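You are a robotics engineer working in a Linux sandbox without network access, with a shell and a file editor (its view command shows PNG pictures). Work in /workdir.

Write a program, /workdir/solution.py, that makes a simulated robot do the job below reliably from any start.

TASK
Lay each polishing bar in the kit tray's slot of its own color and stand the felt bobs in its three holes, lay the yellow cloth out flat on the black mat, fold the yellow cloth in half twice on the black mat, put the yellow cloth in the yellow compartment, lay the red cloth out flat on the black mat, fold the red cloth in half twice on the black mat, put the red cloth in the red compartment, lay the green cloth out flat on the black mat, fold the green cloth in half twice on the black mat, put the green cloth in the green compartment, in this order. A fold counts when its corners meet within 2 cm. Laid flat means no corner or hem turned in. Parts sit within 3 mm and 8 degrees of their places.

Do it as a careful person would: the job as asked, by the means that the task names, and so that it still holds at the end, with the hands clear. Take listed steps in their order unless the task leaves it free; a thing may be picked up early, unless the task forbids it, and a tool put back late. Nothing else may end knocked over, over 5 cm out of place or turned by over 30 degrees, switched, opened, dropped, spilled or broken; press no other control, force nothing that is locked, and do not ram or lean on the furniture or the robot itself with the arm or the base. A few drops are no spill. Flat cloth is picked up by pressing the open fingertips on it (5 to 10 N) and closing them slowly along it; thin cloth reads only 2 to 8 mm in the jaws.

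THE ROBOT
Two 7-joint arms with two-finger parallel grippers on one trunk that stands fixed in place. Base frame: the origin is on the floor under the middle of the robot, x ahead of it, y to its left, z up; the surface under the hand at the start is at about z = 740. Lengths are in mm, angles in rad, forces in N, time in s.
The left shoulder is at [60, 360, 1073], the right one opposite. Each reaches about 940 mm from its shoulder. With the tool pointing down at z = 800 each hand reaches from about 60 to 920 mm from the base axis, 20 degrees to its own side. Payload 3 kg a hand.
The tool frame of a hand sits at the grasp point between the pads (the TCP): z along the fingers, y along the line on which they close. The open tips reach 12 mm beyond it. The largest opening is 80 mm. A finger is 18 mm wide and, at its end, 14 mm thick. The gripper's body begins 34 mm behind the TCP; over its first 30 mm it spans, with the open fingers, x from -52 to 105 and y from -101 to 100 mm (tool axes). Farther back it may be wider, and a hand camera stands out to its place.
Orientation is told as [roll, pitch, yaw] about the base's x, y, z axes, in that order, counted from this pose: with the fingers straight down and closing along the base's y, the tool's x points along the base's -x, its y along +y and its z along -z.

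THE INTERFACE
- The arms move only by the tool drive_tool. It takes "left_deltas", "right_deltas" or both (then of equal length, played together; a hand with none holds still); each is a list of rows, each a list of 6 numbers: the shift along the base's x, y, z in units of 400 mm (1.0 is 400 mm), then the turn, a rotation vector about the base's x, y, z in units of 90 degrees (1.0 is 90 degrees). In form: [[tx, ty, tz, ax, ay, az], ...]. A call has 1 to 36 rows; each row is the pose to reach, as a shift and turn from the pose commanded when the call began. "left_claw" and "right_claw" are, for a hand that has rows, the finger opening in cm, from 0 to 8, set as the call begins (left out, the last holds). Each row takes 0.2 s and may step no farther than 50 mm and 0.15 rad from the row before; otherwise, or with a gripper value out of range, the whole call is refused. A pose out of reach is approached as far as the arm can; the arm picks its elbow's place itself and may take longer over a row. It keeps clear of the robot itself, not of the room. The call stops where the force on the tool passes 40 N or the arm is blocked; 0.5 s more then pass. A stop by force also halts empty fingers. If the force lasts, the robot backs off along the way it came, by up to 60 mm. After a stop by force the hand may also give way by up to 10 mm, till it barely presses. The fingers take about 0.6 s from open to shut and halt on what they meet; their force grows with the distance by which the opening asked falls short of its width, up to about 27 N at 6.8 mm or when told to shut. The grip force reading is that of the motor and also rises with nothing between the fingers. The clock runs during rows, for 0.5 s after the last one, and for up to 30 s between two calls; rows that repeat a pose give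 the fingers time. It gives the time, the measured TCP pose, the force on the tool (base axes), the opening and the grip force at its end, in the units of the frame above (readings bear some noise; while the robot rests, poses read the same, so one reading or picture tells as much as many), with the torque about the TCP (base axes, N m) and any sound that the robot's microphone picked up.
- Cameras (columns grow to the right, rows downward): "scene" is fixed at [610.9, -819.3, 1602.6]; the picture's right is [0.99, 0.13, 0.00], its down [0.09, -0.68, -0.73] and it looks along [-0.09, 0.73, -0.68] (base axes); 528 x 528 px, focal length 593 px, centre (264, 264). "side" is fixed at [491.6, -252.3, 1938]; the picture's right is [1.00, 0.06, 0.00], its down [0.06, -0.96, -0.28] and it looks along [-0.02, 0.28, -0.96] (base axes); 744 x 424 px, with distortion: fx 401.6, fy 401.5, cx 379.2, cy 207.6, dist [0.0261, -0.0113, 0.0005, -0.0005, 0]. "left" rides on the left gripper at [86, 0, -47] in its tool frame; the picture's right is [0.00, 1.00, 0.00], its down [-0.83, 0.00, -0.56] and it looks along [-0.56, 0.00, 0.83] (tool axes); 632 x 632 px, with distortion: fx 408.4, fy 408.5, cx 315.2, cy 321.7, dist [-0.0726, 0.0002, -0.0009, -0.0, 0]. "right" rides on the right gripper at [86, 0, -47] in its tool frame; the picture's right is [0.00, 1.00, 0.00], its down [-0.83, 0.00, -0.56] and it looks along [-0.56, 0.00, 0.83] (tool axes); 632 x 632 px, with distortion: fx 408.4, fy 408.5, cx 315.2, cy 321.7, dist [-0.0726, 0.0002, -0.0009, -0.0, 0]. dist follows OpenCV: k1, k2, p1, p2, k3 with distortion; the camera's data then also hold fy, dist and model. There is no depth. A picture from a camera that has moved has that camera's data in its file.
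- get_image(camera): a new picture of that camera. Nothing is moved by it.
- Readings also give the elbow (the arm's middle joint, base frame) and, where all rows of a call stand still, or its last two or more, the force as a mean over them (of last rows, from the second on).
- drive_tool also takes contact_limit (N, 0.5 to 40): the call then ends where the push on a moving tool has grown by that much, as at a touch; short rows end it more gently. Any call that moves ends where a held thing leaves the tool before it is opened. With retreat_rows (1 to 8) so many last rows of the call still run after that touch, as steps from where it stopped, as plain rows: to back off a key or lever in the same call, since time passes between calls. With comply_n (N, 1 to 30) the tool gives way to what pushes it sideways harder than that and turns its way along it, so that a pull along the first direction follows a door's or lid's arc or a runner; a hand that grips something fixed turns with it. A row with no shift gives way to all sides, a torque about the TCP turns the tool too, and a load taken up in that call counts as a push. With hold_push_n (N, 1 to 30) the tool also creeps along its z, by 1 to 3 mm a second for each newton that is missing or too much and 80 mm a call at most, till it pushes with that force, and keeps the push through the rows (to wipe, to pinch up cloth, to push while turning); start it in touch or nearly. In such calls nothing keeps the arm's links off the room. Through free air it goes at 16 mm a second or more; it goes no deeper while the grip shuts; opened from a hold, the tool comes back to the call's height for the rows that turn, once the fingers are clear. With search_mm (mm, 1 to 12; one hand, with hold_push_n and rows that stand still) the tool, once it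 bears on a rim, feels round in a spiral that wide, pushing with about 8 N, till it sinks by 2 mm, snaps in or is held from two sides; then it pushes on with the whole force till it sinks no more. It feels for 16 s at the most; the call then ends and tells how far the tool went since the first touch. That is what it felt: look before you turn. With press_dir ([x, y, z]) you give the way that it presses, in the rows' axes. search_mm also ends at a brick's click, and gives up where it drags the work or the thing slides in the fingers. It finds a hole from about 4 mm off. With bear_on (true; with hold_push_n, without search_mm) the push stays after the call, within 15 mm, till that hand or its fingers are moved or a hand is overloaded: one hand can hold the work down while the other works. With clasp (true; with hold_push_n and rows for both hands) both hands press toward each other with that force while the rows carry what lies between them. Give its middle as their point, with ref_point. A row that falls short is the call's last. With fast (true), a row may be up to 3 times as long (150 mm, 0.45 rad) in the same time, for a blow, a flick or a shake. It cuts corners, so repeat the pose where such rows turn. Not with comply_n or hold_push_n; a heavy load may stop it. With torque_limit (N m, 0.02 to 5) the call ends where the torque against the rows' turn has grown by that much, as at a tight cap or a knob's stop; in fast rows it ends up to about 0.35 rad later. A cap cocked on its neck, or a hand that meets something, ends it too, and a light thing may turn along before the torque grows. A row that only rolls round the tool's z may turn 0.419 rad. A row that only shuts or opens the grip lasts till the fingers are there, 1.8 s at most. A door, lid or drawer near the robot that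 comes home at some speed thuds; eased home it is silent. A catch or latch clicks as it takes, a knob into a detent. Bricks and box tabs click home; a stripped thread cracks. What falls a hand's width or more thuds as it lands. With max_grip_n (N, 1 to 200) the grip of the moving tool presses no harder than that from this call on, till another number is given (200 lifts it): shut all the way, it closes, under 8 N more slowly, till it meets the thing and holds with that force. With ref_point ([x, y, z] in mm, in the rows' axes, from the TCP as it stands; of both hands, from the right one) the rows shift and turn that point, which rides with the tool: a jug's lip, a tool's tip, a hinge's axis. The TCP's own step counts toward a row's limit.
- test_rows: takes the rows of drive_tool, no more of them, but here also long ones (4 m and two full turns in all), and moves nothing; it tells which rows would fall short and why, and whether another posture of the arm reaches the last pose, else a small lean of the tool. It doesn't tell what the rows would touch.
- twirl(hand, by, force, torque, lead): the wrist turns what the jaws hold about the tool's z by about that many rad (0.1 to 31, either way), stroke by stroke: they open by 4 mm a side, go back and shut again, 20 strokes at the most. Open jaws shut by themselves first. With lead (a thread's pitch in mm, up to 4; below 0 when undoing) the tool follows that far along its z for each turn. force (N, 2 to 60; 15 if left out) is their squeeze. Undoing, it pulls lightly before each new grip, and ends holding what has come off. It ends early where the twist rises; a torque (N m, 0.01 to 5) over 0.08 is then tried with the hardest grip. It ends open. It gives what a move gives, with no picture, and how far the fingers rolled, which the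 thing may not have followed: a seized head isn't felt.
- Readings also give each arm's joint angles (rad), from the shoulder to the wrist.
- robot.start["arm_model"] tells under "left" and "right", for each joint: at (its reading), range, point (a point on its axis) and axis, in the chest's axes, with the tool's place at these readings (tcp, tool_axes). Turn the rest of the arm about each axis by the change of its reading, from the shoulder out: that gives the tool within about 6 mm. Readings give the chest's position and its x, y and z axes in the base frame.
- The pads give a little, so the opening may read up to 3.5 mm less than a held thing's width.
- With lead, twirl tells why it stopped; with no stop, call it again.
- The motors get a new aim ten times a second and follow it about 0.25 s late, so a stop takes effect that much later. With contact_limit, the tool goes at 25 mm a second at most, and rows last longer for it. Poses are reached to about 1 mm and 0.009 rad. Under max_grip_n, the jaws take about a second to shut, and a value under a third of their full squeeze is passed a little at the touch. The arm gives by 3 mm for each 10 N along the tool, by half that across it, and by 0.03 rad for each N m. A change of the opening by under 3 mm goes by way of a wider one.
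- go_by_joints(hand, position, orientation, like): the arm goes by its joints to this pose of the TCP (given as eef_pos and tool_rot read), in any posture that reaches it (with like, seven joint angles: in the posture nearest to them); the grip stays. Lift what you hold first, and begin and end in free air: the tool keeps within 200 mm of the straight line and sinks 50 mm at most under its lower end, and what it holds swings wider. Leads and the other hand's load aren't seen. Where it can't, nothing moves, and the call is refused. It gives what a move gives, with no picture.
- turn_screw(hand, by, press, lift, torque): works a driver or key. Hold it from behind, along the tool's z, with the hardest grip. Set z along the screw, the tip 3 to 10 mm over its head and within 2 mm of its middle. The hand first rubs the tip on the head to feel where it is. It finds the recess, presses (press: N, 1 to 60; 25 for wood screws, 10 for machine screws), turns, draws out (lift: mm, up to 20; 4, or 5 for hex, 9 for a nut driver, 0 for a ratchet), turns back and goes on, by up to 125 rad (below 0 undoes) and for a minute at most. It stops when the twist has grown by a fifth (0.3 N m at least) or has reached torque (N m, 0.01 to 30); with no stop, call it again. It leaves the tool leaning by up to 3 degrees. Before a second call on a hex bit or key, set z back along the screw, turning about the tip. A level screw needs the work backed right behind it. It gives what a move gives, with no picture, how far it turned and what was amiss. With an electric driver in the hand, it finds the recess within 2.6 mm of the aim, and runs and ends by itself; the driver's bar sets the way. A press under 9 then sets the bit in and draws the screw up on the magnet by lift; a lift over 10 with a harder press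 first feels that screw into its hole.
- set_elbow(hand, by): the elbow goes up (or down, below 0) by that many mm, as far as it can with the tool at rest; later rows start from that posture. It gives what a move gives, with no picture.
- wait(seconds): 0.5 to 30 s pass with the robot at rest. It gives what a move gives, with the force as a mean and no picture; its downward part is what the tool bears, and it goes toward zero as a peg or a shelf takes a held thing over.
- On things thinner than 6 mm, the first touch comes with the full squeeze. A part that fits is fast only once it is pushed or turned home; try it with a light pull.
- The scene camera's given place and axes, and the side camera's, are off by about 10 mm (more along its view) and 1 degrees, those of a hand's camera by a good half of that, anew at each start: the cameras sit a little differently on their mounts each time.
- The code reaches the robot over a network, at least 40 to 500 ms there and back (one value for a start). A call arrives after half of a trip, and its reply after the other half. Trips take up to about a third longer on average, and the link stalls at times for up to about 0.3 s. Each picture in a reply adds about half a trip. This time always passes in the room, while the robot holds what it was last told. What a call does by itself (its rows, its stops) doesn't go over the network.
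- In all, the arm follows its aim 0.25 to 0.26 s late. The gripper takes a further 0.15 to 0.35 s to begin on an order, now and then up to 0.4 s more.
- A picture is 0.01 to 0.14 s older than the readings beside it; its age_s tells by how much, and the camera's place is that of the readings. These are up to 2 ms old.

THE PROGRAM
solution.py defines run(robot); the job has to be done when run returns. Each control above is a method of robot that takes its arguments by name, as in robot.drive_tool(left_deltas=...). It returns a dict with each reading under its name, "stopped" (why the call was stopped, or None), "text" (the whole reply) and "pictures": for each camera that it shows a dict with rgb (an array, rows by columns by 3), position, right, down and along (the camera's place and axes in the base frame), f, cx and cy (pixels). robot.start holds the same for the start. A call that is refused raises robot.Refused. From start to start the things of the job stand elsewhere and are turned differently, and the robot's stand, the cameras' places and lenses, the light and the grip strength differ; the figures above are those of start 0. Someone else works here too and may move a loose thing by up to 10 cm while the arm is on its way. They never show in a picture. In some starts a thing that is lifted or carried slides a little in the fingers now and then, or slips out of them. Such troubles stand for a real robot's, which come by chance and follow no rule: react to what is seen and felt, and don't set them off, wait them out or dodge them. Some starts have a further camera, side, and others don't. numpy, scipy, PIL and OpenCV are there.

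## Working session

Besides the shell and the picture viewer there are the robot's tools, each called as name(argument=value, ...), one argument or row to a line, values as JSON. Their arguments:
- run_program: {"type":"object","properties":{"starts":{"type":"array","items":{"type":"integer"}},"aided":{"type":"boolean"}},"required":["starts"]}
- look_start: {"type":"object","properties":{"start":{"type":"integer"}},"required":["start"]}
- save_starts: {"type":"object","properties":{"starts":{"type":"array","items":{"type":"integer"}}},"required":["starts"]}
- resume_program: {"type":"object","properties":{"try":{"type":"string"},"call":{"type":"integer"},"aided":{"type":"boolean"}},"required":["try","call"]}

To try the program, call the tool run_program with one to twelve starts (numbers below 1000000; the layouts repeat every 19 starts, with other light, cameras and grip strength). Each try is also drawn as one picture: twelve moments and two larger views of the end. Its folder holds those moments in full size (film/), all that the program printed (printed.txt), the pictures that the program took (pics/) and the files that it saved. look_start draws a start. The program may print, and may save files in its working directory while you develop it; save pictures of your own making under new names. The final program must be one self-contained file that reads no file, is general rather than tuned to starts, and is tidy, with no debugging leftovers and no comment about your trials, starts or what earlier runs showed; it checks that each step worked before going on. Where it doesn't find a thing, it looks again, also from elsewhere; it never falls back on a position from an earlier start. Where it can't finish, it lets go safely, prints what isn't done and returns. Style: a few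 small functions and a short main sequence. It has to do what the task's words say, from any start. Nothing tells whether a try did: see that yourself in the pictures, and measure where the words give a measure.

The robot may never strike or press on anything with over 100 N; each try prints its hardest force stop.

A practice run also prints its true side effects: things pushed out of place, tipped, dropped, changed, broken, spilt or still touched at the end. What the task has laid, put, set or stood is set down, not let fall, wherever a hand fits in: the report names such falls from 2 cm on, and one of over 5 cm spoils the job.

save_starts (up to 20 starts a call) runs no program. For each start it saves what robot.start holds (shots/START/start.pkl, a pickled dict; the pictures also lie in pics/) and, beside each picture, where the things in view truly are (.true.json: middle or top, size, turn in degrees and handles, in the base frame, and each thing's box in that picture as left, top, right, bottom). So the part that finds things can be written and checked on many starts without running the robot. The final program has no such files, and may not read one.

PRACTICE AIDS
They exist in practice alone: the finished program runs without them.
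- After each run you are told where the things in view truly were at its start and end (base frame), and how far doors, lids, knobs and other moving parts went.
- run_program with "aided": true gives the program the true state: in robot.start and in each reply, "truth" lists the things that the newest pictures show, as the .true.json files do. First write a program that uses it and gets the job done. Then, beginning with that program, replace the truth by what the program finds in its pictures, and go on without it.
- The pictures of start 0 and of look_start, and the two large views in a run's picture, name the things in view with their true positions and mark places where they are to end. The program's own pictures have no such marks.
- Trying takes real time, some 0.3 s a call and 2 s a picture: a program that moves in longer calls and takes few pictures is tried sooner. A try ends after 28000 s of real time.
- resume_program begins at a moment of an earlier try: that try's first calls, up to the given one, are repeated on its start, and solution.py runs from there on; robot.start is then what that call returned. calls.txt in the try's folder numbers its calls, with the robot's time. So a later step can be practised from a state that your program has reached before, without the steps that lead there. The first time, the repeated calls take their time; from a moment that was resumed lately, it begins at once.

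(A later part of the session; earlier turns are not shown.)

```bash
cd /workdir && cat src/e_fold.py src/f_steps.py src/z_main.py exp/e15.py dev.py
```

```text
# ---------------------------------------------------------------- folding and putting away

HALF_DROP = (CLOTH - PINCH) / 2  # each half hangs this deep from a pinch on the middle line
FOLD_YAW = PI / 4  # the first fold is laid this way, so that both arms reach the second
CLAMP = 54.0  # the jaws' opening before they close over a packet's crease
LEAN = 0.15  # the hands lean apart by this much to stand close together
BARE, FOOTING = 17.0, 8.0  # the upper layer is pushed back by so much, and the fingers stand on so much of the lower


def fold_once(rig, mat, colour, cloth):
    """Lift the cloth by the middles of its far and near hems and lay the two halves down as one."""
    across, points = heading(cloth.yaw(0)), {}
    for hand in HANDS:
        point, out = cloth.rim(sum(cloth.corners(SIDE[hand] * across)) / 2, SIDE[hand] * across)
        points[hand] = point - (INSET - 1) * out + 2 * np.cross(UP, across)
    yaw = bearing(points["left"] - points["right"]) - PI / 2
    pinch(rig, {hand: (point, outward(hand, yaw, -0.1)) for hand, point in points.items()}, mat[2])
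    ahead = lay(rig, mat - 66 * heading(FOLD_YAW), FOLD_YAW, 1, held_span(rig) - 2, HALF_DROP, 0.1, slack=12)
    let_go(rig, HANDS, 22 * ahead)
    cloth = view_mat(rig, mat, colour)
    if not (cloth.fits(FOLD_YAW, (113, 130), (234, 261), 18) and cloth.lies_on(mat)):
        raise Trouble("the first fold is not neat")
    return cloth


def close_view(rig, colour, hem, out):
    """Where the cloth's outline passes near hem, seen from just above it."""
    travel(rig, "right", hem + 100 * UP, outward("right", bearing(out) + PI / 2, -LEAN), hem[2] + 100, jaws=PINCH, rest=2)
    cloth = see_cloth(rig.look("right"), colour, hem, 80)
    if not cloth:
        raise Trouble("the cloth is not on the mat")
    return cloth.rim(hem, out, 36)[0]


def bare_lower_hem(rig, mat, colour, hem, out):
    """Push the upper layer back from the middle of the open side; gives where the lower hem lies."""
    axes, bared = outward("right", bearing(out) + PI / 2), 0.0
    hem = close_view(rig, colour, hem, out)
    for _ in range(3):
        start, push = hem - (22 + bared) * out, BARE - bared
        touch(rig, {"right": (start, axes)}, mat[2] + LAYER, PINCH + 12, 4)
        slide(rig, {"right": (start - push * out, axes)}, 4, 3)
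        lift(rig, ["right"], 20)
        was, hem = hem, close_view(rig, colour, hem, out)
        bared += max(push - (was - hem) @ out, 0)
        log('BARED', push, (was - hem) @ out, bared)
        if bared > BARE - 4:
            break
    return hem


def sags(rig, colour, out):
    """Whether a layer hangs loose under the right hand's fingers."""
    below = rig.tcp("right") - (TIP + np.arange(15, 25))[:, None, None] * UP + np.outer(np.arange(-5, 6), np.cross(UP, out))
    share = (coloured(rig.look("right").sample(below), colour) > 0).mean()
    log('UNDER', float(share))
    return share > 0.55


def fold_again(rig, mat, colour, cloth):
    """Lift the folded cloth by the middles of its crease and of its lower hem and lay the two halves down as one."""
    out = -heading(cloth.yaw(FOLD_YAW))
    hem, out = cloth.rim(sum(cloth.corners(out)) / 2 - 2 * np.cross(UP, out), out, 50)
    crease, yaw = cloth.rim(hem - CLOTH / 2 * out, -out, 40)[0], bearing(out) + PI / 2
    hem = bare_lower_hem(rig, mat, colour, at(hem, mat[2] + LAYER / 2), out)
    pinch(rig, {"left": (crease + 5 * out, outward("left", yaw, -LEAN)), "right": (hem + (9 - FOOTING) * out, outward("right", yaw))},
          mat[2] + LAYER / 2)
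    rig.move({hand: [pose] for hand, pose in
              pair(at(sum(map(rig.tcp, HANDS)) / 2, mat[2] + 64), yaw, held_span(rig), LEAN).items()}, step=15, rest=1)
    if sags(rig, colour, out):
        raise Trouble("the fingers missed the lower layer")
    ahead = lay(rig, mat + vec(-45 - 2 * DRAG / 3, 12, 0), 0, 1, held_span(rig) + 1, HALF_DROP, LEAN, slack=TAUT,
                ending=((-18, 48), (14, 21), (14 + DRAG, 21)))
    let_go(rig, HANDS, 22 * ahead)
    cloth = view_mat(rig, mat, colour)
    peek(rig, 'PACKET', cloth)
    if not cloth.is_packet():
        raise Trouble("the second fold is not neat")
    return cloth


def clamp_crease(rig, mat, cloth):
    """Close the right hand over the packet's far crease, its finger on top standing still and the other on the mat."""
    ahead, force, thickness = heading(cloth.yaw(0)), 10, 2.6
    edge, out = cloth.rim(sum(cloth.corners(ahead)) / 2, ahead)

    def pose(gap):
        roll = spin(thickness / (max(gap, 8) + 14) * np.cross(UP, out))
        return at(edge - (CLAMP - 4 - max(gap, 8) / 2) * out, rig.tcp("right")[2]), roll @ outward("right", bearing(out))

    touch(rig, {"right": pose(CLAMP)}, mat[2] + 1, CLAMP, force)
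    for _ in range(4):
        lever = 1000 * np.cross(UP, rig.state["right_ft_torque"]) @ out / force
        log('LEVER', thickness, lever, rig.tcp('right')[2])
        if abs(lever + 6) < 14:
            break
        thickness -= (lever + 6) / 45
        rig.follow({"right": [pose(CLAMP)]}, rest=3, hold_push_n=force)
    for gap in np.linspace(CLAMP, 0, 8)[1:]:
        rig.follow({"right": [pose(gap)]}, step=2.5, jaws=gap, hold_push_n=force)
    rig.stay(["right"], jaws=0)
    peek(rig, 'C')
    log('CLAMP', rig.width('right'))
    lift(rig, ["right"], 25)
    if rig.width("right") < 0.7:
        raise Trouble("the fingers missed the folded cloth")


def put_away(rig, mat, colour, cloth):
    """Lift the packet by its crease and lay it into its compartment."""
    tray = find_tray(rig, "right", mat)
    floor, ahead, depth = tray.floors[colour], heading(tray.yaw), CLOTH / 2 - CLAMP + 6
    tail = floor - 60 * ahead
    clamp_crease(rig, mat, cloth)
    high = rig.tcp("right") + vec(-40, 0, depth + 60)
    rig.move({"right": [(high, outward("right", tray.yaw))]}, step=25, ease=True, rest=1)
    peek(rig, 'HANG')
    rig.go("right", at(tail, high[2]), step=25, ease=True, rest=2)
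    rig.move({"right": [(tail + along * ahead + up * UP, None) for along, up in
                        ((0, depth + TIP), (depth - 14, 48), (depth + 12, 24))]}, step=15, ease=True)
    let_go(rig, ["right"], 10 * ahead)
    rig.go("right", *rig.viewpoint("right", floor, 330, tool(0, 0.55)), jaws=80, rest=1)
    plan = Plan(rig.look("right"), floor + 6 * UP, 100)
    parts = patches(opened(coloured(plan.rgb, colour) > 0, 17), 8000)
    peek(rig, 'STOWED', parts and Cloth(plan, parts[0]))
    if not parts:
        raise Trouble("the cloth does not lie in its compartment")


def pack_cloth(rig, mat, colour):
    cloth = lay_flat(rig, mat, colour)
    cloth = fold_once(rig, mat, colour, cloth)
    cloth = fold_again(rig, mat, colour, cloth)
    put_away(rig, mat, colour, cloth)


# ---------------------------------------------------------------- the job

def free_hands(rig, mat):
    """Lay down on the mat whatever cloth the hands still hold, and bring both to rest."""
    holders = [hand for hand in HANDS if 0.6 < rig.width(hand) < 12 and rig.state[hand + "_grip_force"] > 4]
    lift(rig, HANDS, 15)
    for hand in HANDS:
        if hand not in holders:
            rig.stay([hand], jaws=50)
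            park(rig, hand)
    if holders:
        height = max(mat[2] + 300, *(rig.tcp(hand)[2] for hand in holders))
        places = pair(mat, 0, 150 * (len(holders) - 1))
        rig.move({hand: [(at(rig.tcp(hand), height), None), (at(places[hand][0], height), outward(hand)),
                         (places[hand][0] + 45 * UP, None)] for hand in holders}, step=35, ease=True)
        let_go(rig, holders)
    for hand in HANDS:
        park(rig, hand)


def recover(rig, mat):
    for _ in range(3):
        try:
            return free_hands(rig, mat)
        except Trouble as trouble:
            print(f"clearing the hands: {trouble}")
            log('TROUBLE2', str(trouble)[:150])


def attempt(rig, mat, name, step, thing, tries):
    """Run a step until it works; tells whether it did."""
    for _ in range(tries):
        try:
            step(rig, mat, thing)
            print(f"{name}: done")
            return True
        except (Trouble, ValueError) as trouble:
            print(f"{name}: {trouble}")
            log('TROUBLE', step.__name__, thing, str(trouble)[:150])
            recover(rig, mat)
    return False


def set_up(rig):
    """The middle of the mat, once the cameras are calibrated on it, or None."""
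    for _ in range(3):
        try:
            return calibrate(rig)
        except Trouble as trouble:
            print(f"looking at the mat: {trouble}")
    return None


def run(robot):
    steps = [(f"laying the {colour} bar", lay_bar, colour, 6) for colour in BAR_COLOURS]
    steps += [(f"standing bob {hole + 1}", stand_bob, hole, 6) for hole in range(3)]
    steps += [(f"packing the {colour} cloth", pack_cloth, colour, 7) for colour in CELLS]
    rig = Rig(robot)
    mat = set_up(rig)
    if mat is not None:
        while steps and attempt(rig, mat, *steps[0]):
            steps.pop(0)
        recover(rig, mat)
    print("not done: " + ", ".join(name for name, *_ in steps) if steps else "the kit is packed")
class Stop(BaseException): pass
CAP=800; TAUT=0; DRAG=0
_dt=Spy.drive_tool
def _dt2(s,**kw):
    if s.last['t']>CAP: raise Stop()
    return _dt(s,**kw)
Spy.drive_tool=_dt2
def two(rig,mid):
    for d,t in ((vec(-40,-40,0),-PI/4),(vec(-45,30,0),-PI/2-.2)):
        rig.go('right',*rig.viewpoint('right',mid+d,200,outward('right',t,0.1)),jaws=80,rest=1); rig.look('right')
_peek=peek
def peek(rig,tag,x=None):
    if tag in('C',): rig.look('right')
    elif tag=='HANG': log('HANGW',rig.width('right')); rig.look('right')
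    elif tag=='STOWED':
        if x: log('STOWED %.3f'%x.share,*box_round(x.edge)); two(rig,x.middle)
    elif tag=='PACKET': two(rig,x.middle)
def headstand(rig,mat):
    bobs=locate(rig,[BOB],'white',at(mat+vec(270,-240,0),mat[2]-3),lambda k,t:t[2]>mat[2]+45 and not rig.tray.covers(t),'bob')
    _,top,_=bobs[0]; take_standing(rig,mat,top,[b[1] for b in bobs[1:]]); lift(rig,['right'],100)
    p=mat+220*UP
    rig.move({'right':[(p+vec(0,-60,0),outward('right')),(p,outward('right',0,-PI/2))],'left':[(p+vec(0,200,0),outward('left')),(p+vec(0,120,0),outward('left',0,-PI/2))]},rest=2)
    rig.go('left',rig.tcp('right')+vec(0,31,0),jaws=30,step=15,rest=2); rig.stay(['left'],jaws=0); rig.stay(['right'],jaws=40)
    rig.go('right',rig.tcp('right')+vec(0,-120,0)); park(rig,'right')
    set_down(rig,'left',mat+vec(30,-40,45),outward('left'),30)
def run(robot):
    global TAUT,DRAG,CLAMP
    robot=Spy(robot); rig=Rig(robot); w=which(robot); log('layout',w)
    try:
        mat=calibrate(rig); log('mat',mat); n=w
        find_tray(rig,'right',mat)
        if w in(9,):
            try: headstand(rig,mat)
            except Trouble as e: log('HS',str(e)); recover(rig,mat)
            for k in range(3): log('DONE',k,attempt(rig,mat,k,stand_bob,k,4))
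        for c in (('red','green') if w in(5,8,10) else ('green','red') if w in(17,15,0,2) else CELLS):
            for k in range(4):
                if rig.state['t']>CAP-230: raise Stop()
                TAUT,DRAG=((0,0),(8,30),(8,0),(0,30))[n%4]; CLAMP=(54,42)[(n//4+n)%2]; n+=1
                log('VARIANT',c,TAUT,DRAG,CLAMP)
                ok=attempt(rig,mat,c,pack_cloth,c,1)
                if ok: break
            log('DONE',c,ok)
            if not ok: break
    except Stop: log('CAP')
    except Exception: log(traceback.format_exc())


# ---------------------------------------------------------------- DEV
import time, pickle, traceback
def log(*a):
    with open('log.txt','a') as f: print(*[str(np.round(x.astype(float),1).tolist()).replace(' ','') if isinstance(x,np.ndarray) else ('%.2f'%x if isinstance(x,float) else x) for x in a],file=f)
class Spy:
    def __init__(s,robot):
        s._r=robot; s.start=robot.start; s.Refused=robot.Refused; s.last=robot.start; s.n=0; s.k=0; s.t0=time.time()
    def _who(s):
        return '/'.join(f.name for f in traceback.extract_stack()[:-2] if f.name not in('drive','follow','move','go','stay','look','wait','run','<module>','_run','<lambda>','<dictcomp>','<listcomp>','_dt2','attempt','pack_cloth','lay_flat') and f.filename==traceback.extract_stack()[-1].filename)[-48:]
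    def drive_tool(s,**kw):
        L=s.last=s._r.drive_tool(**kw); hs=[h for h in HANDS if h+'_deltas' in kw]
        log('t%.0f'%L['t'],s._who(),'n%d'%len(kw[hs[0]+'_deltas']),*['%s%s F%s w%s g%.0f'%(h[0],str(np.round(L[h+'_eef_pos'],1).tolist()).replace(' ',''),str(np.round(L[h+'_wrist_force']).astype(int).tolist()).replace(' ',''),L[h+'_width'],L[h+'_grip_force'])+(' T%s'%str(np.round(100*np.array(L[h+'_ft_torque'])@tool(*L[h+'_tool_rot'][::-1])).astype(int).tolist()[:2]).replace(' ','') if 'hold_push_n' in kw else '') for h in hs],(L['stopped'] or '')[:100],*[l[:200] for l in L['text'].split('\n') if not l.startswith(('left_','right_','left j','right j','t:','chest','stopped','stops so'))])
        return L
    def wait(s,**kw):
        s.last=s._r.wait(**kw); return s.last
    def test_rows(s,**kw):
        r=s._r.test_rows(**kw); log('test',r['text'][:200]); return r
    def get_image(s,camera):
        r=s._r.get_image(camera=camera); s.n+=1
        p=dict(r['pictures'][camera]); p['truth']=r.get('truth'); p['state']={k:v for k,v in s.last.items() if k not in('pictures','truth','text')}; p['cam']=camera; p['who']=s._who()
        p['rgb']=cv2.imencode('.png',p['rgb'])[1]
        if RIG and camera in HANDS: p['mount']=RIG[0].mount[camera]; p['gains']=RIG[0].gains[camera]; p['place']=RIG[0].camera[camera][0]
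        pickle.dump(p,open('s%03d.pkl'%s.n,'wb')); log('  pic',s.n,camera,p['who'])
        return r
    def __getattr__(s,k): return getattr(s._r,k)
RIG=[]
_init=Rig.__init__
def _init2(self,robot):
    _init(self,robot); RIG[:]=[self]
Rig.__init__=_init2
def seed(robot):
    return int(abs(robot.start['left_eef_pos'][0])*10)
def which(robot):
    return min(IDS,key=lambda s:abs(IDS[s]-robot.start['left_eef_pos'][0]))
IDS={0: 564.2, 1: 460.8, 2: 507.4, 3: 591.9, 4: 500.1, 5: 537.1, 6: 498.7, 7: 587.8, 8: 592.0, 9: 498.0, 10: 444.6, 11: 512.4, 12: 453.9, 13: 481.7, 14: 437.4, 15: 452.8, 16: 461.4, 17: 487.4, 18: 426.4}

def truth(rig,name):
    T=[t for t in rig.robot.last.get('truth') or [] if name in t['name'] and 'centre' in t]
    return ' '.join('%s%s/%s/%s'%(t['name'][:2],[int(x) for x in t['centre']],int(t.get('yaw',0)),t.get('tilt')) for t in T).replace(', ',',')
def peek(rig,tag,cloth=None):
    if tag in('HELD','RESULT'):
        h='left' if rig.tcp('left')[2]<rig.tcp('right')[2] else 'right'
        if rig.robot.start.get('truth') is not None:
            r=rig.robot.get_image(camera=h); rig.robot.last=dict(rig.robot.last,truth=r.get('truth')); log(tag,rig.tcp(h),truth(rig,'polishing bar' if h=='left' else 'bob'))
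    if tag=='Q':
        lift(rig,HANDS,35); rig.look('right')
    if tag=='PACKET':
        for c,t in zip(cloth.corners(vec(-1,0,0))[::-1][:1],(-PI/4,)):
            rig.go('right',*rig.viewpoint('right',c+vec(10,25,0),175,outward('right',t,-.1)),jaws=80,rest=1); rig.look('right')
```

```bash
cd /workdir && cat src/d_spread.py
```

```text
# ---------------------------------------------------------------- seeing cloth

CLOTH, LAYER = 243.0, 1.4


class Cloth:
    """A cloth's outline as seen from above."""

    def __init__(self, plan, mask):
        self.plan, self.mask = plan, mask
        self.share = mask.sum() * (plan.cell / CLOTH) ** 2
        self.edge = gaussian_filter1d(plan.place(outline(mask)), 1.0, axis=0, mode="wrap")
        self.middle = plan.place(np.argwhere(mask).mean(axis=0)[::-1])

    def foothold(self, hand, yaws, merit):
        """The place of highest merit where both open fingers stand on the cloth, and the tool's yaw."""
        depth = cv2.distanceTransform(self.mask.astype(np.uint8), cv2.DIST_L2, 5)
        cells = np.argwhere(self.mask)[::5]
        points, options = self.plan.place(cells[:, ::-1]), []
        worth = merit(points) - 3 * np.maximum(overreach(hand, points) + 30, 0)
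        for yaw in yaws:
            reach = heading(yaw + PI / 2)[:2] * (PINCH / 2 + 7)
            footing = np.min([map_coordinates(depth, (cells + k * reach).T, order=0) for k in (-1, 0, 1)], axis=0)
            score = worth + 10 * np.minimum(footing - 8, 0)
            options.append((score.max(), points[score.argmax()], yaw))
        return max(options, key=lambda option: option[0])[1:]

    def yaw(self, about):
        return wrap(box_round(self.edge)[3], PI / 2, about)

    def corners(self, ahead):
        """The two corners on the side that faces ahead: the one to the left of that way, and the other."""
        return [self.edge[np.argmax(self.edge @ (ahead + side * np.cross(UP, ahead)))] for side in (1, -1)]

    def quadrangle(self, about):
        """Where the straight lines along the four sides cross, and how far the outline strays from them."""
        lines = []
        for side in range(4):
            out = heading(self.yaw(about) + side * PI / 2)
            a, b = self.corners(out)
            lines.append(self.rim((a + b) / 2, out, 0.38 * norm(a - b)))
        corners = np.array([at(np.linalg.solve([m[:2], n[:2]], [m @ p, n @ q]), p[2])
                            for (p, m), (q, n) in zip(lines, lines[1:] + lines[:1])])
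        stray = np.abs(np.max([(self.edge - p) @ n for p, n in lines], axis=0)).max()
        return corners, max(stray, cdist(corners, self.edge).min(axis=1).max())

    def bluntness(self):
        """The greatest width of a corner just behind its tip."""
        widths = []
        for side in range(4):
            out = heading(self.yaw(0) + PI / 4 + side * PI / 2)
            reach = self.edge @ out
            widths.append(np.ptp(self.edge[reach > reach.max() - 4] @ np.cross(UP, out)))
        log('   blunt', np.array(widths))
        return max(widths)

    def fits(self, about, lengths, widths, slack):
        """Whether it is a neat rectangle whose sides along and across that bearing are within these limits."""
        try:
            corners, stray = self.quadrangle(about)
        except Trouble:
            return False
        sides = np.linalg.norm(corners - np.roll(corners, -1, axis=0), axis=1)
        log('   QUAD', sides, 'diag', norm(corners[0] - corners[2]), norm(corners[1] - corners[3]), 'stray', float(stray))
        return stray < slack and all(low < side < high for side, (low, high) in zip(sides, (lengths, widths) * 2))

    def is_flat(self):
        return self.fits(0, (234, 255), (234, 255), 9) and self.bluntness() < 17.5

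    def is_packet(self):
        """Whether it is as small and as square as a cloth folded twice, with no layer sticking out."""
        _, length, width, _ = box_round(self.edge)
        log('   PACKET %.3f' % self.share, length, width)
        return length < CLOTH / 2 + 26 and self.share > 0.21

    def lies_on(self, mat):
        return np.abs(self.edge - mat)[:, :2].max() < MAT / 2 + 6

    def rim(self, point, out, reach=30):
        """Where the outline that faces out passes point, and the way it faces there."""
        along = np.cross(UP, out)
        a, b = (self.edge - point) @ along, (self.edge - point) @ out
        near = (np.abs(a) < reach) & (np.abs(b) < 45)
        if near.sum() < reach:
            raise Trouble("the cloth's edge is not where it should be")
        slope, offset = siegelslopes(b[near], a[near])
        return point + offset * out, unit(out - slope * along)


def see_cloth(picture, colour, near, reach=320):
    """The largest piece of this colour round near that is no mere marking, or None."""
    plan = Plan(picture, near, reach)
    mask = opened(~opened(~(coloured(plan.rgb, colour) > 0), 7), 3)
    parts = [part for part in patches(mask, 5000) if opened(part, 25).sum() > 4500]
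    return Cloth(plan, parts[0]) if parts else None


def view_mat(rig, mat, colour, hand="right"):
    """The cloth on the mat as this hand sees it."""
    if hand == "right":
        park(rig, "left")
    if abs(rig.state[hand + "_joint angles"][2]) > 0.75:
        park(rig, hand)
    travel(rig, hand, *rig.viewpoint(hand, mat, 400, outward(hand, 0, 0.3)), jaws=80, rest=1)
    cloth = see_cloth(rig.look(hand), colour, mat + 2 * UP)
    if not cloth:
        raise Trouble("the cloth is not on the mat")
    log('CLOTH %.3f' % cloth.share, *box_round(cloth.edge))
    return cloth


# ---------------------------------------------------------------- handling cloth

PINCH = 48.0  # the jaws' opening before a pinch
TUCK, HIGH_TUCK = -0.06, (0.1, -0.22)  # these leans keep the right hand's camera above the bars, and above the bobs
INSET = 14.0  # a hem is pinched this far from its ends
NEAREST = 262.0  # the arms get no hem nearer to the robot than this
SKEW = 0.06  # a cloth laid at this angle leaves room for both arms at its near and far hems


def pair(middle, yaw, span, lean=0.0):
    """Poses of the hands side by side, closing along yaw and leaning apart, both alike or each by its own angle."""
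    return {hand: (middle + SIDE[hand] * span / 2 * heading(yaw + PI / 2), outward(hand, yaw, -angle))
            for hand, angle in zip(HANDS, np.broadcast_to(lean, 2))}


def stand(axes, opening):
    """How high the TCP is when the lowest edge of a finger touches a level."""
    return np.abs(axes[2]) @ vec(9, opening / 2 + 14, TIP)


def press(rig, hands, force):
    for _ in range(3):
        if not rig.stay(hands, 3, hold_push_n=force):
            return


def touch(rig, holds, surface, opening, force):
    """Set each hand's fingers down at its (point, axes) and press."""
    def above(height):
        return {hand: [(at(point, surface + stand(axes, opening) + height), axes)] for hand, (point, axes) in holds.items()}

    for hand, [(point, axes)] in sorted(above(11).items(), reverse=True):
        if norm(rig.tcp(hand) - point) > 65:
            travel(rig, hand, point + 60 * UP, axes, point[2] + 60, jaws=opening)
        elif abs(rig.width(hand) - opening) > 20:
            rig.stay([hand], jaws=opening)
    rig.move(above(11), jaws=opening, rest=1)
    if any(norm(rig.tcp(hand) - point) > 8 for hand, [(point, _)] in above(11).items()):
        raise Trouble("the hands do not get to the cloth")
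    rig.follow(above(4), step=5, rest=1)
    rig.follow(above(0.5), step=1.5)
    press(rig, holds, force)


def slide(rig, goals, force, step=5):
    """Push the pressing fingers to each hand's (point, axes), taking the cloth along."""
    for _ in range(5):
        ways = {hand: [(at(point, rig.tcp(hand)[2]), axes)] for hand, (point, axes) in goals.items()}
        if not rig.follow(ways, step=step, hold_push_n=force):
            return
        press(rig, goals, force)


def pinch(rig, holds, surface, force=7):
    """Press open fingers on the cloth at each hand's (point, axes), close them along it and raise them a little."""
    for opening in (PINCH, PINCH + 6, PINCH + 12):
        touch(rig, holds, surface, opening, force)
        for _ in range(3):
            if not rig.stay(holds, jaws=0, hold_push_n=force):
                break
            press(rig, holds, force)
        widths = {hand: rig.width(hand) for hand in holds}
        lift(rig, holds, 10)
        log('PINCH', opening, [(h[0], widths[h], rig.width(h)) for h in holds])
        holds = {hand: pose for hand, pose in holds.items() if widths[hand] < 1.1 or rig.width(hand) < 0.7}
        if not holds:
            return
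    raise Trouble("the fingers missed the cloth")


def let_go(rig, hands, sweep=np.zeros(3)):
    """Open the fingers, brush the pinched ridge over, and lift the hands."""
    rig.stay(hands, jaws=40)
    rig.move({hand: [(rig.tcp(hand) + sweep, None), (rig.tcp(hand) + 1.3 * sweep + 20 * UP, None),
                     (rig.tcp(hand) + 1.3 * sweep + 90 * UP, None)] for hand in hands}, step=20)


def held_span(rig):
    return norm((rig.tcp("left") - rig.tcp("right"))[:2])


def hang(rig, middle, yaw, span, lean=0.0):
    """Lift what both hands hold and carry it, turning as one, until it hangs from middle."""
    left, right = rig.tcp("left"), rig.tcp("right")
    first = np.r_[at((left + right) / 2, max(left[2], right[2], middle[2] - 60)), bearing(left - right) - PI / 2, held_span(rig)]
    stations = [pair(row[:3], *row[3:], lean)
                for row in np.linspace(first, np.r_[middle, yaw, span], 2 + int(abs(yaw - first[3]) / 0.3))[1:]]
    rig.move({hand: [(at(rig.tcp(hand), first[2]), None)] + [poses[hand] for poses in stations] for hand in HANDS},
             step=35, ease=True, rest=2)
    if min(map(rig.width, HANDS)) < 0.6:
        raise Trouble("the cloth slipped out of the fingers")


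def pull_taut(rig, most):
    """Draw the left hand away until the cloth between the hands is just tight; gives their distance."""
    line = unit(at(rig.tcp("left") - rig.tcp("right"), 0))
    rig.follow({"left": [(rig.tcp("left") + most * line, None)]}, step=2, contact_limit=3)
    return held_span(rig) - 3


def lay(rig, tail, yaw, forward, span, depth, lean=0.0, slack=0.0, ending=((-18, 48), (14, 18))):
    """Let the cloth hang that deep between the hands and lay it from tail on, forward (1) or backward (-1) along yaw.

    The ending's stations give the hands' way from where the cloth would end, and their height. Gives the way it went.
    """
    ahead = forward * heading(yaw)
    hang(rig, tail - 15 * ahead + (depth + 75) * UP, yaw, span, lean)
    if slack:
        span = pull_taut(rig, slack)
    stations = [pair(tail + (depth + TIP) * UP, yaw, span, lean)]
    stations += [pair(tail + (depth + along) * ahead + up * UP, yaw, span, lean) for along, up in ending]
    rig.move({hand: [poses[hand] for poses in stations] for hand in HANDS}, step=20, ease=True)
    return ahead


# ---------------------------------------------------------------- spreading a cloth

HANG_AHEAD, HANG_HEIGHT = 495.0, 530.0  # there, before the robot and above the mat, both wrists turn freely


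def watching(hand, apex, turn):
    """The pose from which a hand's camera looks level at a cloth that hangs from apex."""
    axes = outward(hand, -SIDE[hand] * turn, 0.6 - PI / 2)
    return apex - 300 * (unit(at(axes[:, 2], 0)) + UP), axes


def tip_rays(picture, colour, apex):
    """Rays to the three lowest tips in the outline of the cloth that hangs from apex."""
    parts = patches(opened(coloured(picture.rgb, colour) > 0, 3), 400)
    if not parts:
        raise Trouble("no cloth hangs from the hand")
    axis = picture.project(apex - np.outer(np.arange(40, 260, 20), UP))
    rays = picture.rays(min(map(outline, parts), key=lambda edge: cdist(axis, edge).min(axis=1).mean()))
    facing = unit(at(apex - picture.eye, 0))
    drop = -rays[:, 2] * ((apex - picture.eye) @ facing) / (rays @ facing)
    rays, drop = np.roll(rays, -drop.argmin(), axis=0), gaussian_filter1d(np.roll(drop, -drop.argmin()), 2)
    return rays[sorted(find_peaks(drop, prominence=2)[0], key=lambda i: -drop[i])[:3]]


def lowest_tip(rig, holder, colour):
    """The lowest tip of the hanging cloth on which three pictures from the free hand agree."""
    free, apex, pictures = OTHER[holder], rig.tcp(holder), []
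    for turn in (0.45, -0.3, 0.07):
        rig.go(free, *watching(free, apex, turn), jaws=80, rest=1)
        pictures.append(rig.look(free))
    eyes = [picture.eye for picture in pictures]
    tips = [meeting(eyes, rays) for rays in product(*(tip_rays(picture, colour, apex) for picture in pictures))]
    tips = [(point, miss) for point, miss in tips if norm((point - apex)[:2]) < 150 and norm(point - apex) < 370]
    if not tips:
        raise Trouble("the hanging cloth shows no tip")
    return min(tips, key=lambda tip: tip[0][2] + 6 * tip[1])[0]


def catch(rig, holder, colour):
    """Take the lowest tip of the hanging cloth with the free hand; gives the length between the hands."""
    free, apex = OTHER[holder], rig.tcp(holder)
    aside, level = vec(0, SIDE[free], 0), outward(free, 0, -PI / 2)
    for turn in (0, 1.2, -0.9):
        if turn:
            rig.move({holder: [(apex, outward(holder, SIDE[holder] * turn))], free: [watching(free, apex, 0.45)]}, ease=True)
        goal = lowest_tip(rig, holder, colour) + 12 * UP
        log('TIP', goal - apex)
        rig.go(free, goal + 110 * aside, level, jaws=70, rest=1)
        rig.go(free, goal, step=35)
        rig.stay([free], jaws=0)
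        if rig.width(free) > 0.6:
            return norm(goal - apex)
        rig.go(free, goal + 110 * aside, jaws=70)
    raise Trouble("the fingers missed the hanging cloth")


def hand_over(rig, holder, apex, length):
    """Bring the caught tip up to apex and let the holder go."""
    free, mirror, slack = OTHER[holder], vec(1, SIDE[holder], 1), np.clip(0.7 * length, 150, 200)
    rig.move({free: [(apex + mirror * vec(0, -90, -220), outward(free, 0, -0.8)),
                     (apex + mirror * vec(0, -20, -110), outward(free))],
              holder: [(apex + mirror * vec(0, slack - 120, -80), outward(holder)),
                       (apex + mirror * vec(0, slack - 20, -150), outward(holder, 0, -0.7))]}, ease=True)
    rig.stay([holder], jaws=70)
    rig.move({free: [(apex, outward(free))], holder: [watching(holder, apex, 0.45)]}, ease=True)
    if norm(rig.tcp(free) - apex) > 30:
        raise Trouble("the arm does not get the cloth up")


def pick_cloth(rig, mat, colour):
    """Find the cloth and pinch it near its rim, or, if it is on the tray, clear of the walls; gives the hand."""
    def find(picture, near):
        return see_cloth(picture, colour, near)

    cloth = survey(rig, "left", mat + vec(90, 200, 10), find, "the cloth")
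    if rig.tray.covers(cloth.middle):
        hand, surface, floors = "right", rig.tray.insert[2], list(rig.tray.floors.values())
        cloth = survey(rig, hand, cloth.middle, find, "the cloth")
        point, yaw = cloth.foothold(hand, [PI / 2], lambda points: -cdist(points, floors).min(axis=1))
    else:
        hand, surface = "left", mat[2]
        point, yaw = cloth.foothold(hand, np.linspace(-1.2, 0.9, 8), lambda points: cdist(points, [cloth.middle])[:, 0])
    pinch(rig, {hand: (point, tool(yaw))}, surface)
    return hand


def take_diagonal(rig, mat, colour, holder):
    """Pass the cloth from hand to hand until they hold opposite corners; gives the distance between these."""
    apex, free = vec(HANG_AHEAD, mat[1] - 30, mat[2] + HANG_HEIGHT), OTHER[holder]
    rig.move({holder: [(at(rig.tcp(holder), mat[2] + 340), None), (apex, outward(holder))],
              free: [watching(free, apex, 0.45)]}, ease=True)
    length = catch(rig, holder, colour)
    for _ in range(4):
        hand_over(rig, holder, apex, length)
        holder = OTHER[holder]
        length = catch(rig, holder, colour)
        log('LEN', length)
        if length > 258:
            break
    return length + 15


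def lay_triangle(rig, mat, colour, holder):
    """Lay the cloth doubled along its diagonal, the right hand keeping its corner; gives it as it lies."""
    for _ in range(3):
        span = take_diagonal(rig, mat, colour, holder)
        middle, holder = vec(max(mat[0] + 100, 578), mat[1] + span / 2 - 125, mat[2]), "right"
        rig.move({hand: [pose] for hand, pose in pair(middle + 330 * UP, 0, span).items()}, ease=True)
        let_go(rig, ["left"], 20 * lay(rig, middle - vec(12, 0, 0), 0, -1, span, 178))
        cloth = view_mat(rig, mat, colour, "left")
        if cloth.share > 0.42:
            return cloth
    raise Trouble("the cloth stays rolled up")


def open_up(rig, mat, cloth):
    """Take the upper tip of the triangle with the left hand and lay the cloth as a square."""
    held = at(rig.tcp("right"), mat[2] + 2)
    tip = max(cloth.edge, key=lambda p: p[0] - 0.5 * abs(norm(p - held) - 235))
    hem = unit(held - tip)
    inward = np.cross(UP, hem) * np.sign(np.cross(UP, hem) @ (cloth.middle - tip))
    pinch(rig, {"left": (tip + 36 * inward + 20 * hem, outward("left", wrap(bearing(inward), PI)))}, mat[2])
    lay(rig, mat + vec(143, -10, 0), 0, -1, 208, 200, slack=30, ending=((0, 48), (18, 24)))
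    let_go(rig, HANDS)


def hem_holds(ends, inside):
    """Poses of the hands at a hem's left and right ends, shifted that far ahead."""
    yaw = bearing(ends[0] - ends[1]) - PI / 2
    return pair(sum(ends) / 2 + inside * heading(yaw), yaw, norm(ends[0] - ends[1]) - 2 * INSET, TUCK)


def spot(mat, ahead=0.0):
    """A point on the line along which a cloth is laid out."""
    return mat + vec(0, -4, 0) + ahead * heading(SKEW)


def lay_anew(rig, mat, cloth):
    """Lift the cloth by its far hem and lay it down forward; this hem ends folded under."""
    tab, drag = 8, 50
    pinch(rig, hem_holds(cloth.corners(heading(cloth.yaw(0))), -tab - PINCH / 2), mat[2])
    depth = CLOTH - tab - PINCH
    ahead = lay(rig, spot(mat, MAT / 2 - depth - drag), SKEW, 1, held_span(rig) - 4, depth, HIGH_TUCK, slack=24,
                ending=((drag - 32, 48), (drag, 19)))
    let_go(rig, HANDS, 22 * ahead)


def draw(rig, mat, cloth):
    """Press the near corners with shut fingers and draw them to the mat's near edge; this unrolls the far hem."""
    inside, force, reach = 18, 5, min(MAT / 2 - 7, mat[0] - NEAREST)
    touch(rig, hem_holds(cloth.corners(-heading(cloth.yaw(0)))[::-1], inside), mat[2], 4, force)
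    slide(rig, pair(spot(mat, inside - reach), SKEW, held_span(rig) + 3, TUCK), force)
    lift(rig, HANDS, 40)


def lay_flat(rig, mat, colour):
    """Spread the cloth on the mat; gives it as it lies."""
    open_up(rig, mat, lay_triangle(rig, mat, colour, pick_cloth(rig, mat, colour)))
    cloth = view_mat(rig, mat, colour)
    for _ in range(2):
        if cloth.share < 0.55:
            break
        lay_anew(rig, mat, cloth)
        cloth = view_mat(rig, mat, colour)
        if cloth.share < 0.75:
            continue
        draw(rig, mat, cloth)
        cloth = view_mat(rig, mat, colour)
        log('   BL', cloth.bluntness(), np.abs(cloth.edge - mat)[:, :2].max())
        if cloth.is_flat() and cloth.lies_on(mat):
            log('FLAT!')
            return cloth
    raise Trouble("the cloth does not lie flat")
```

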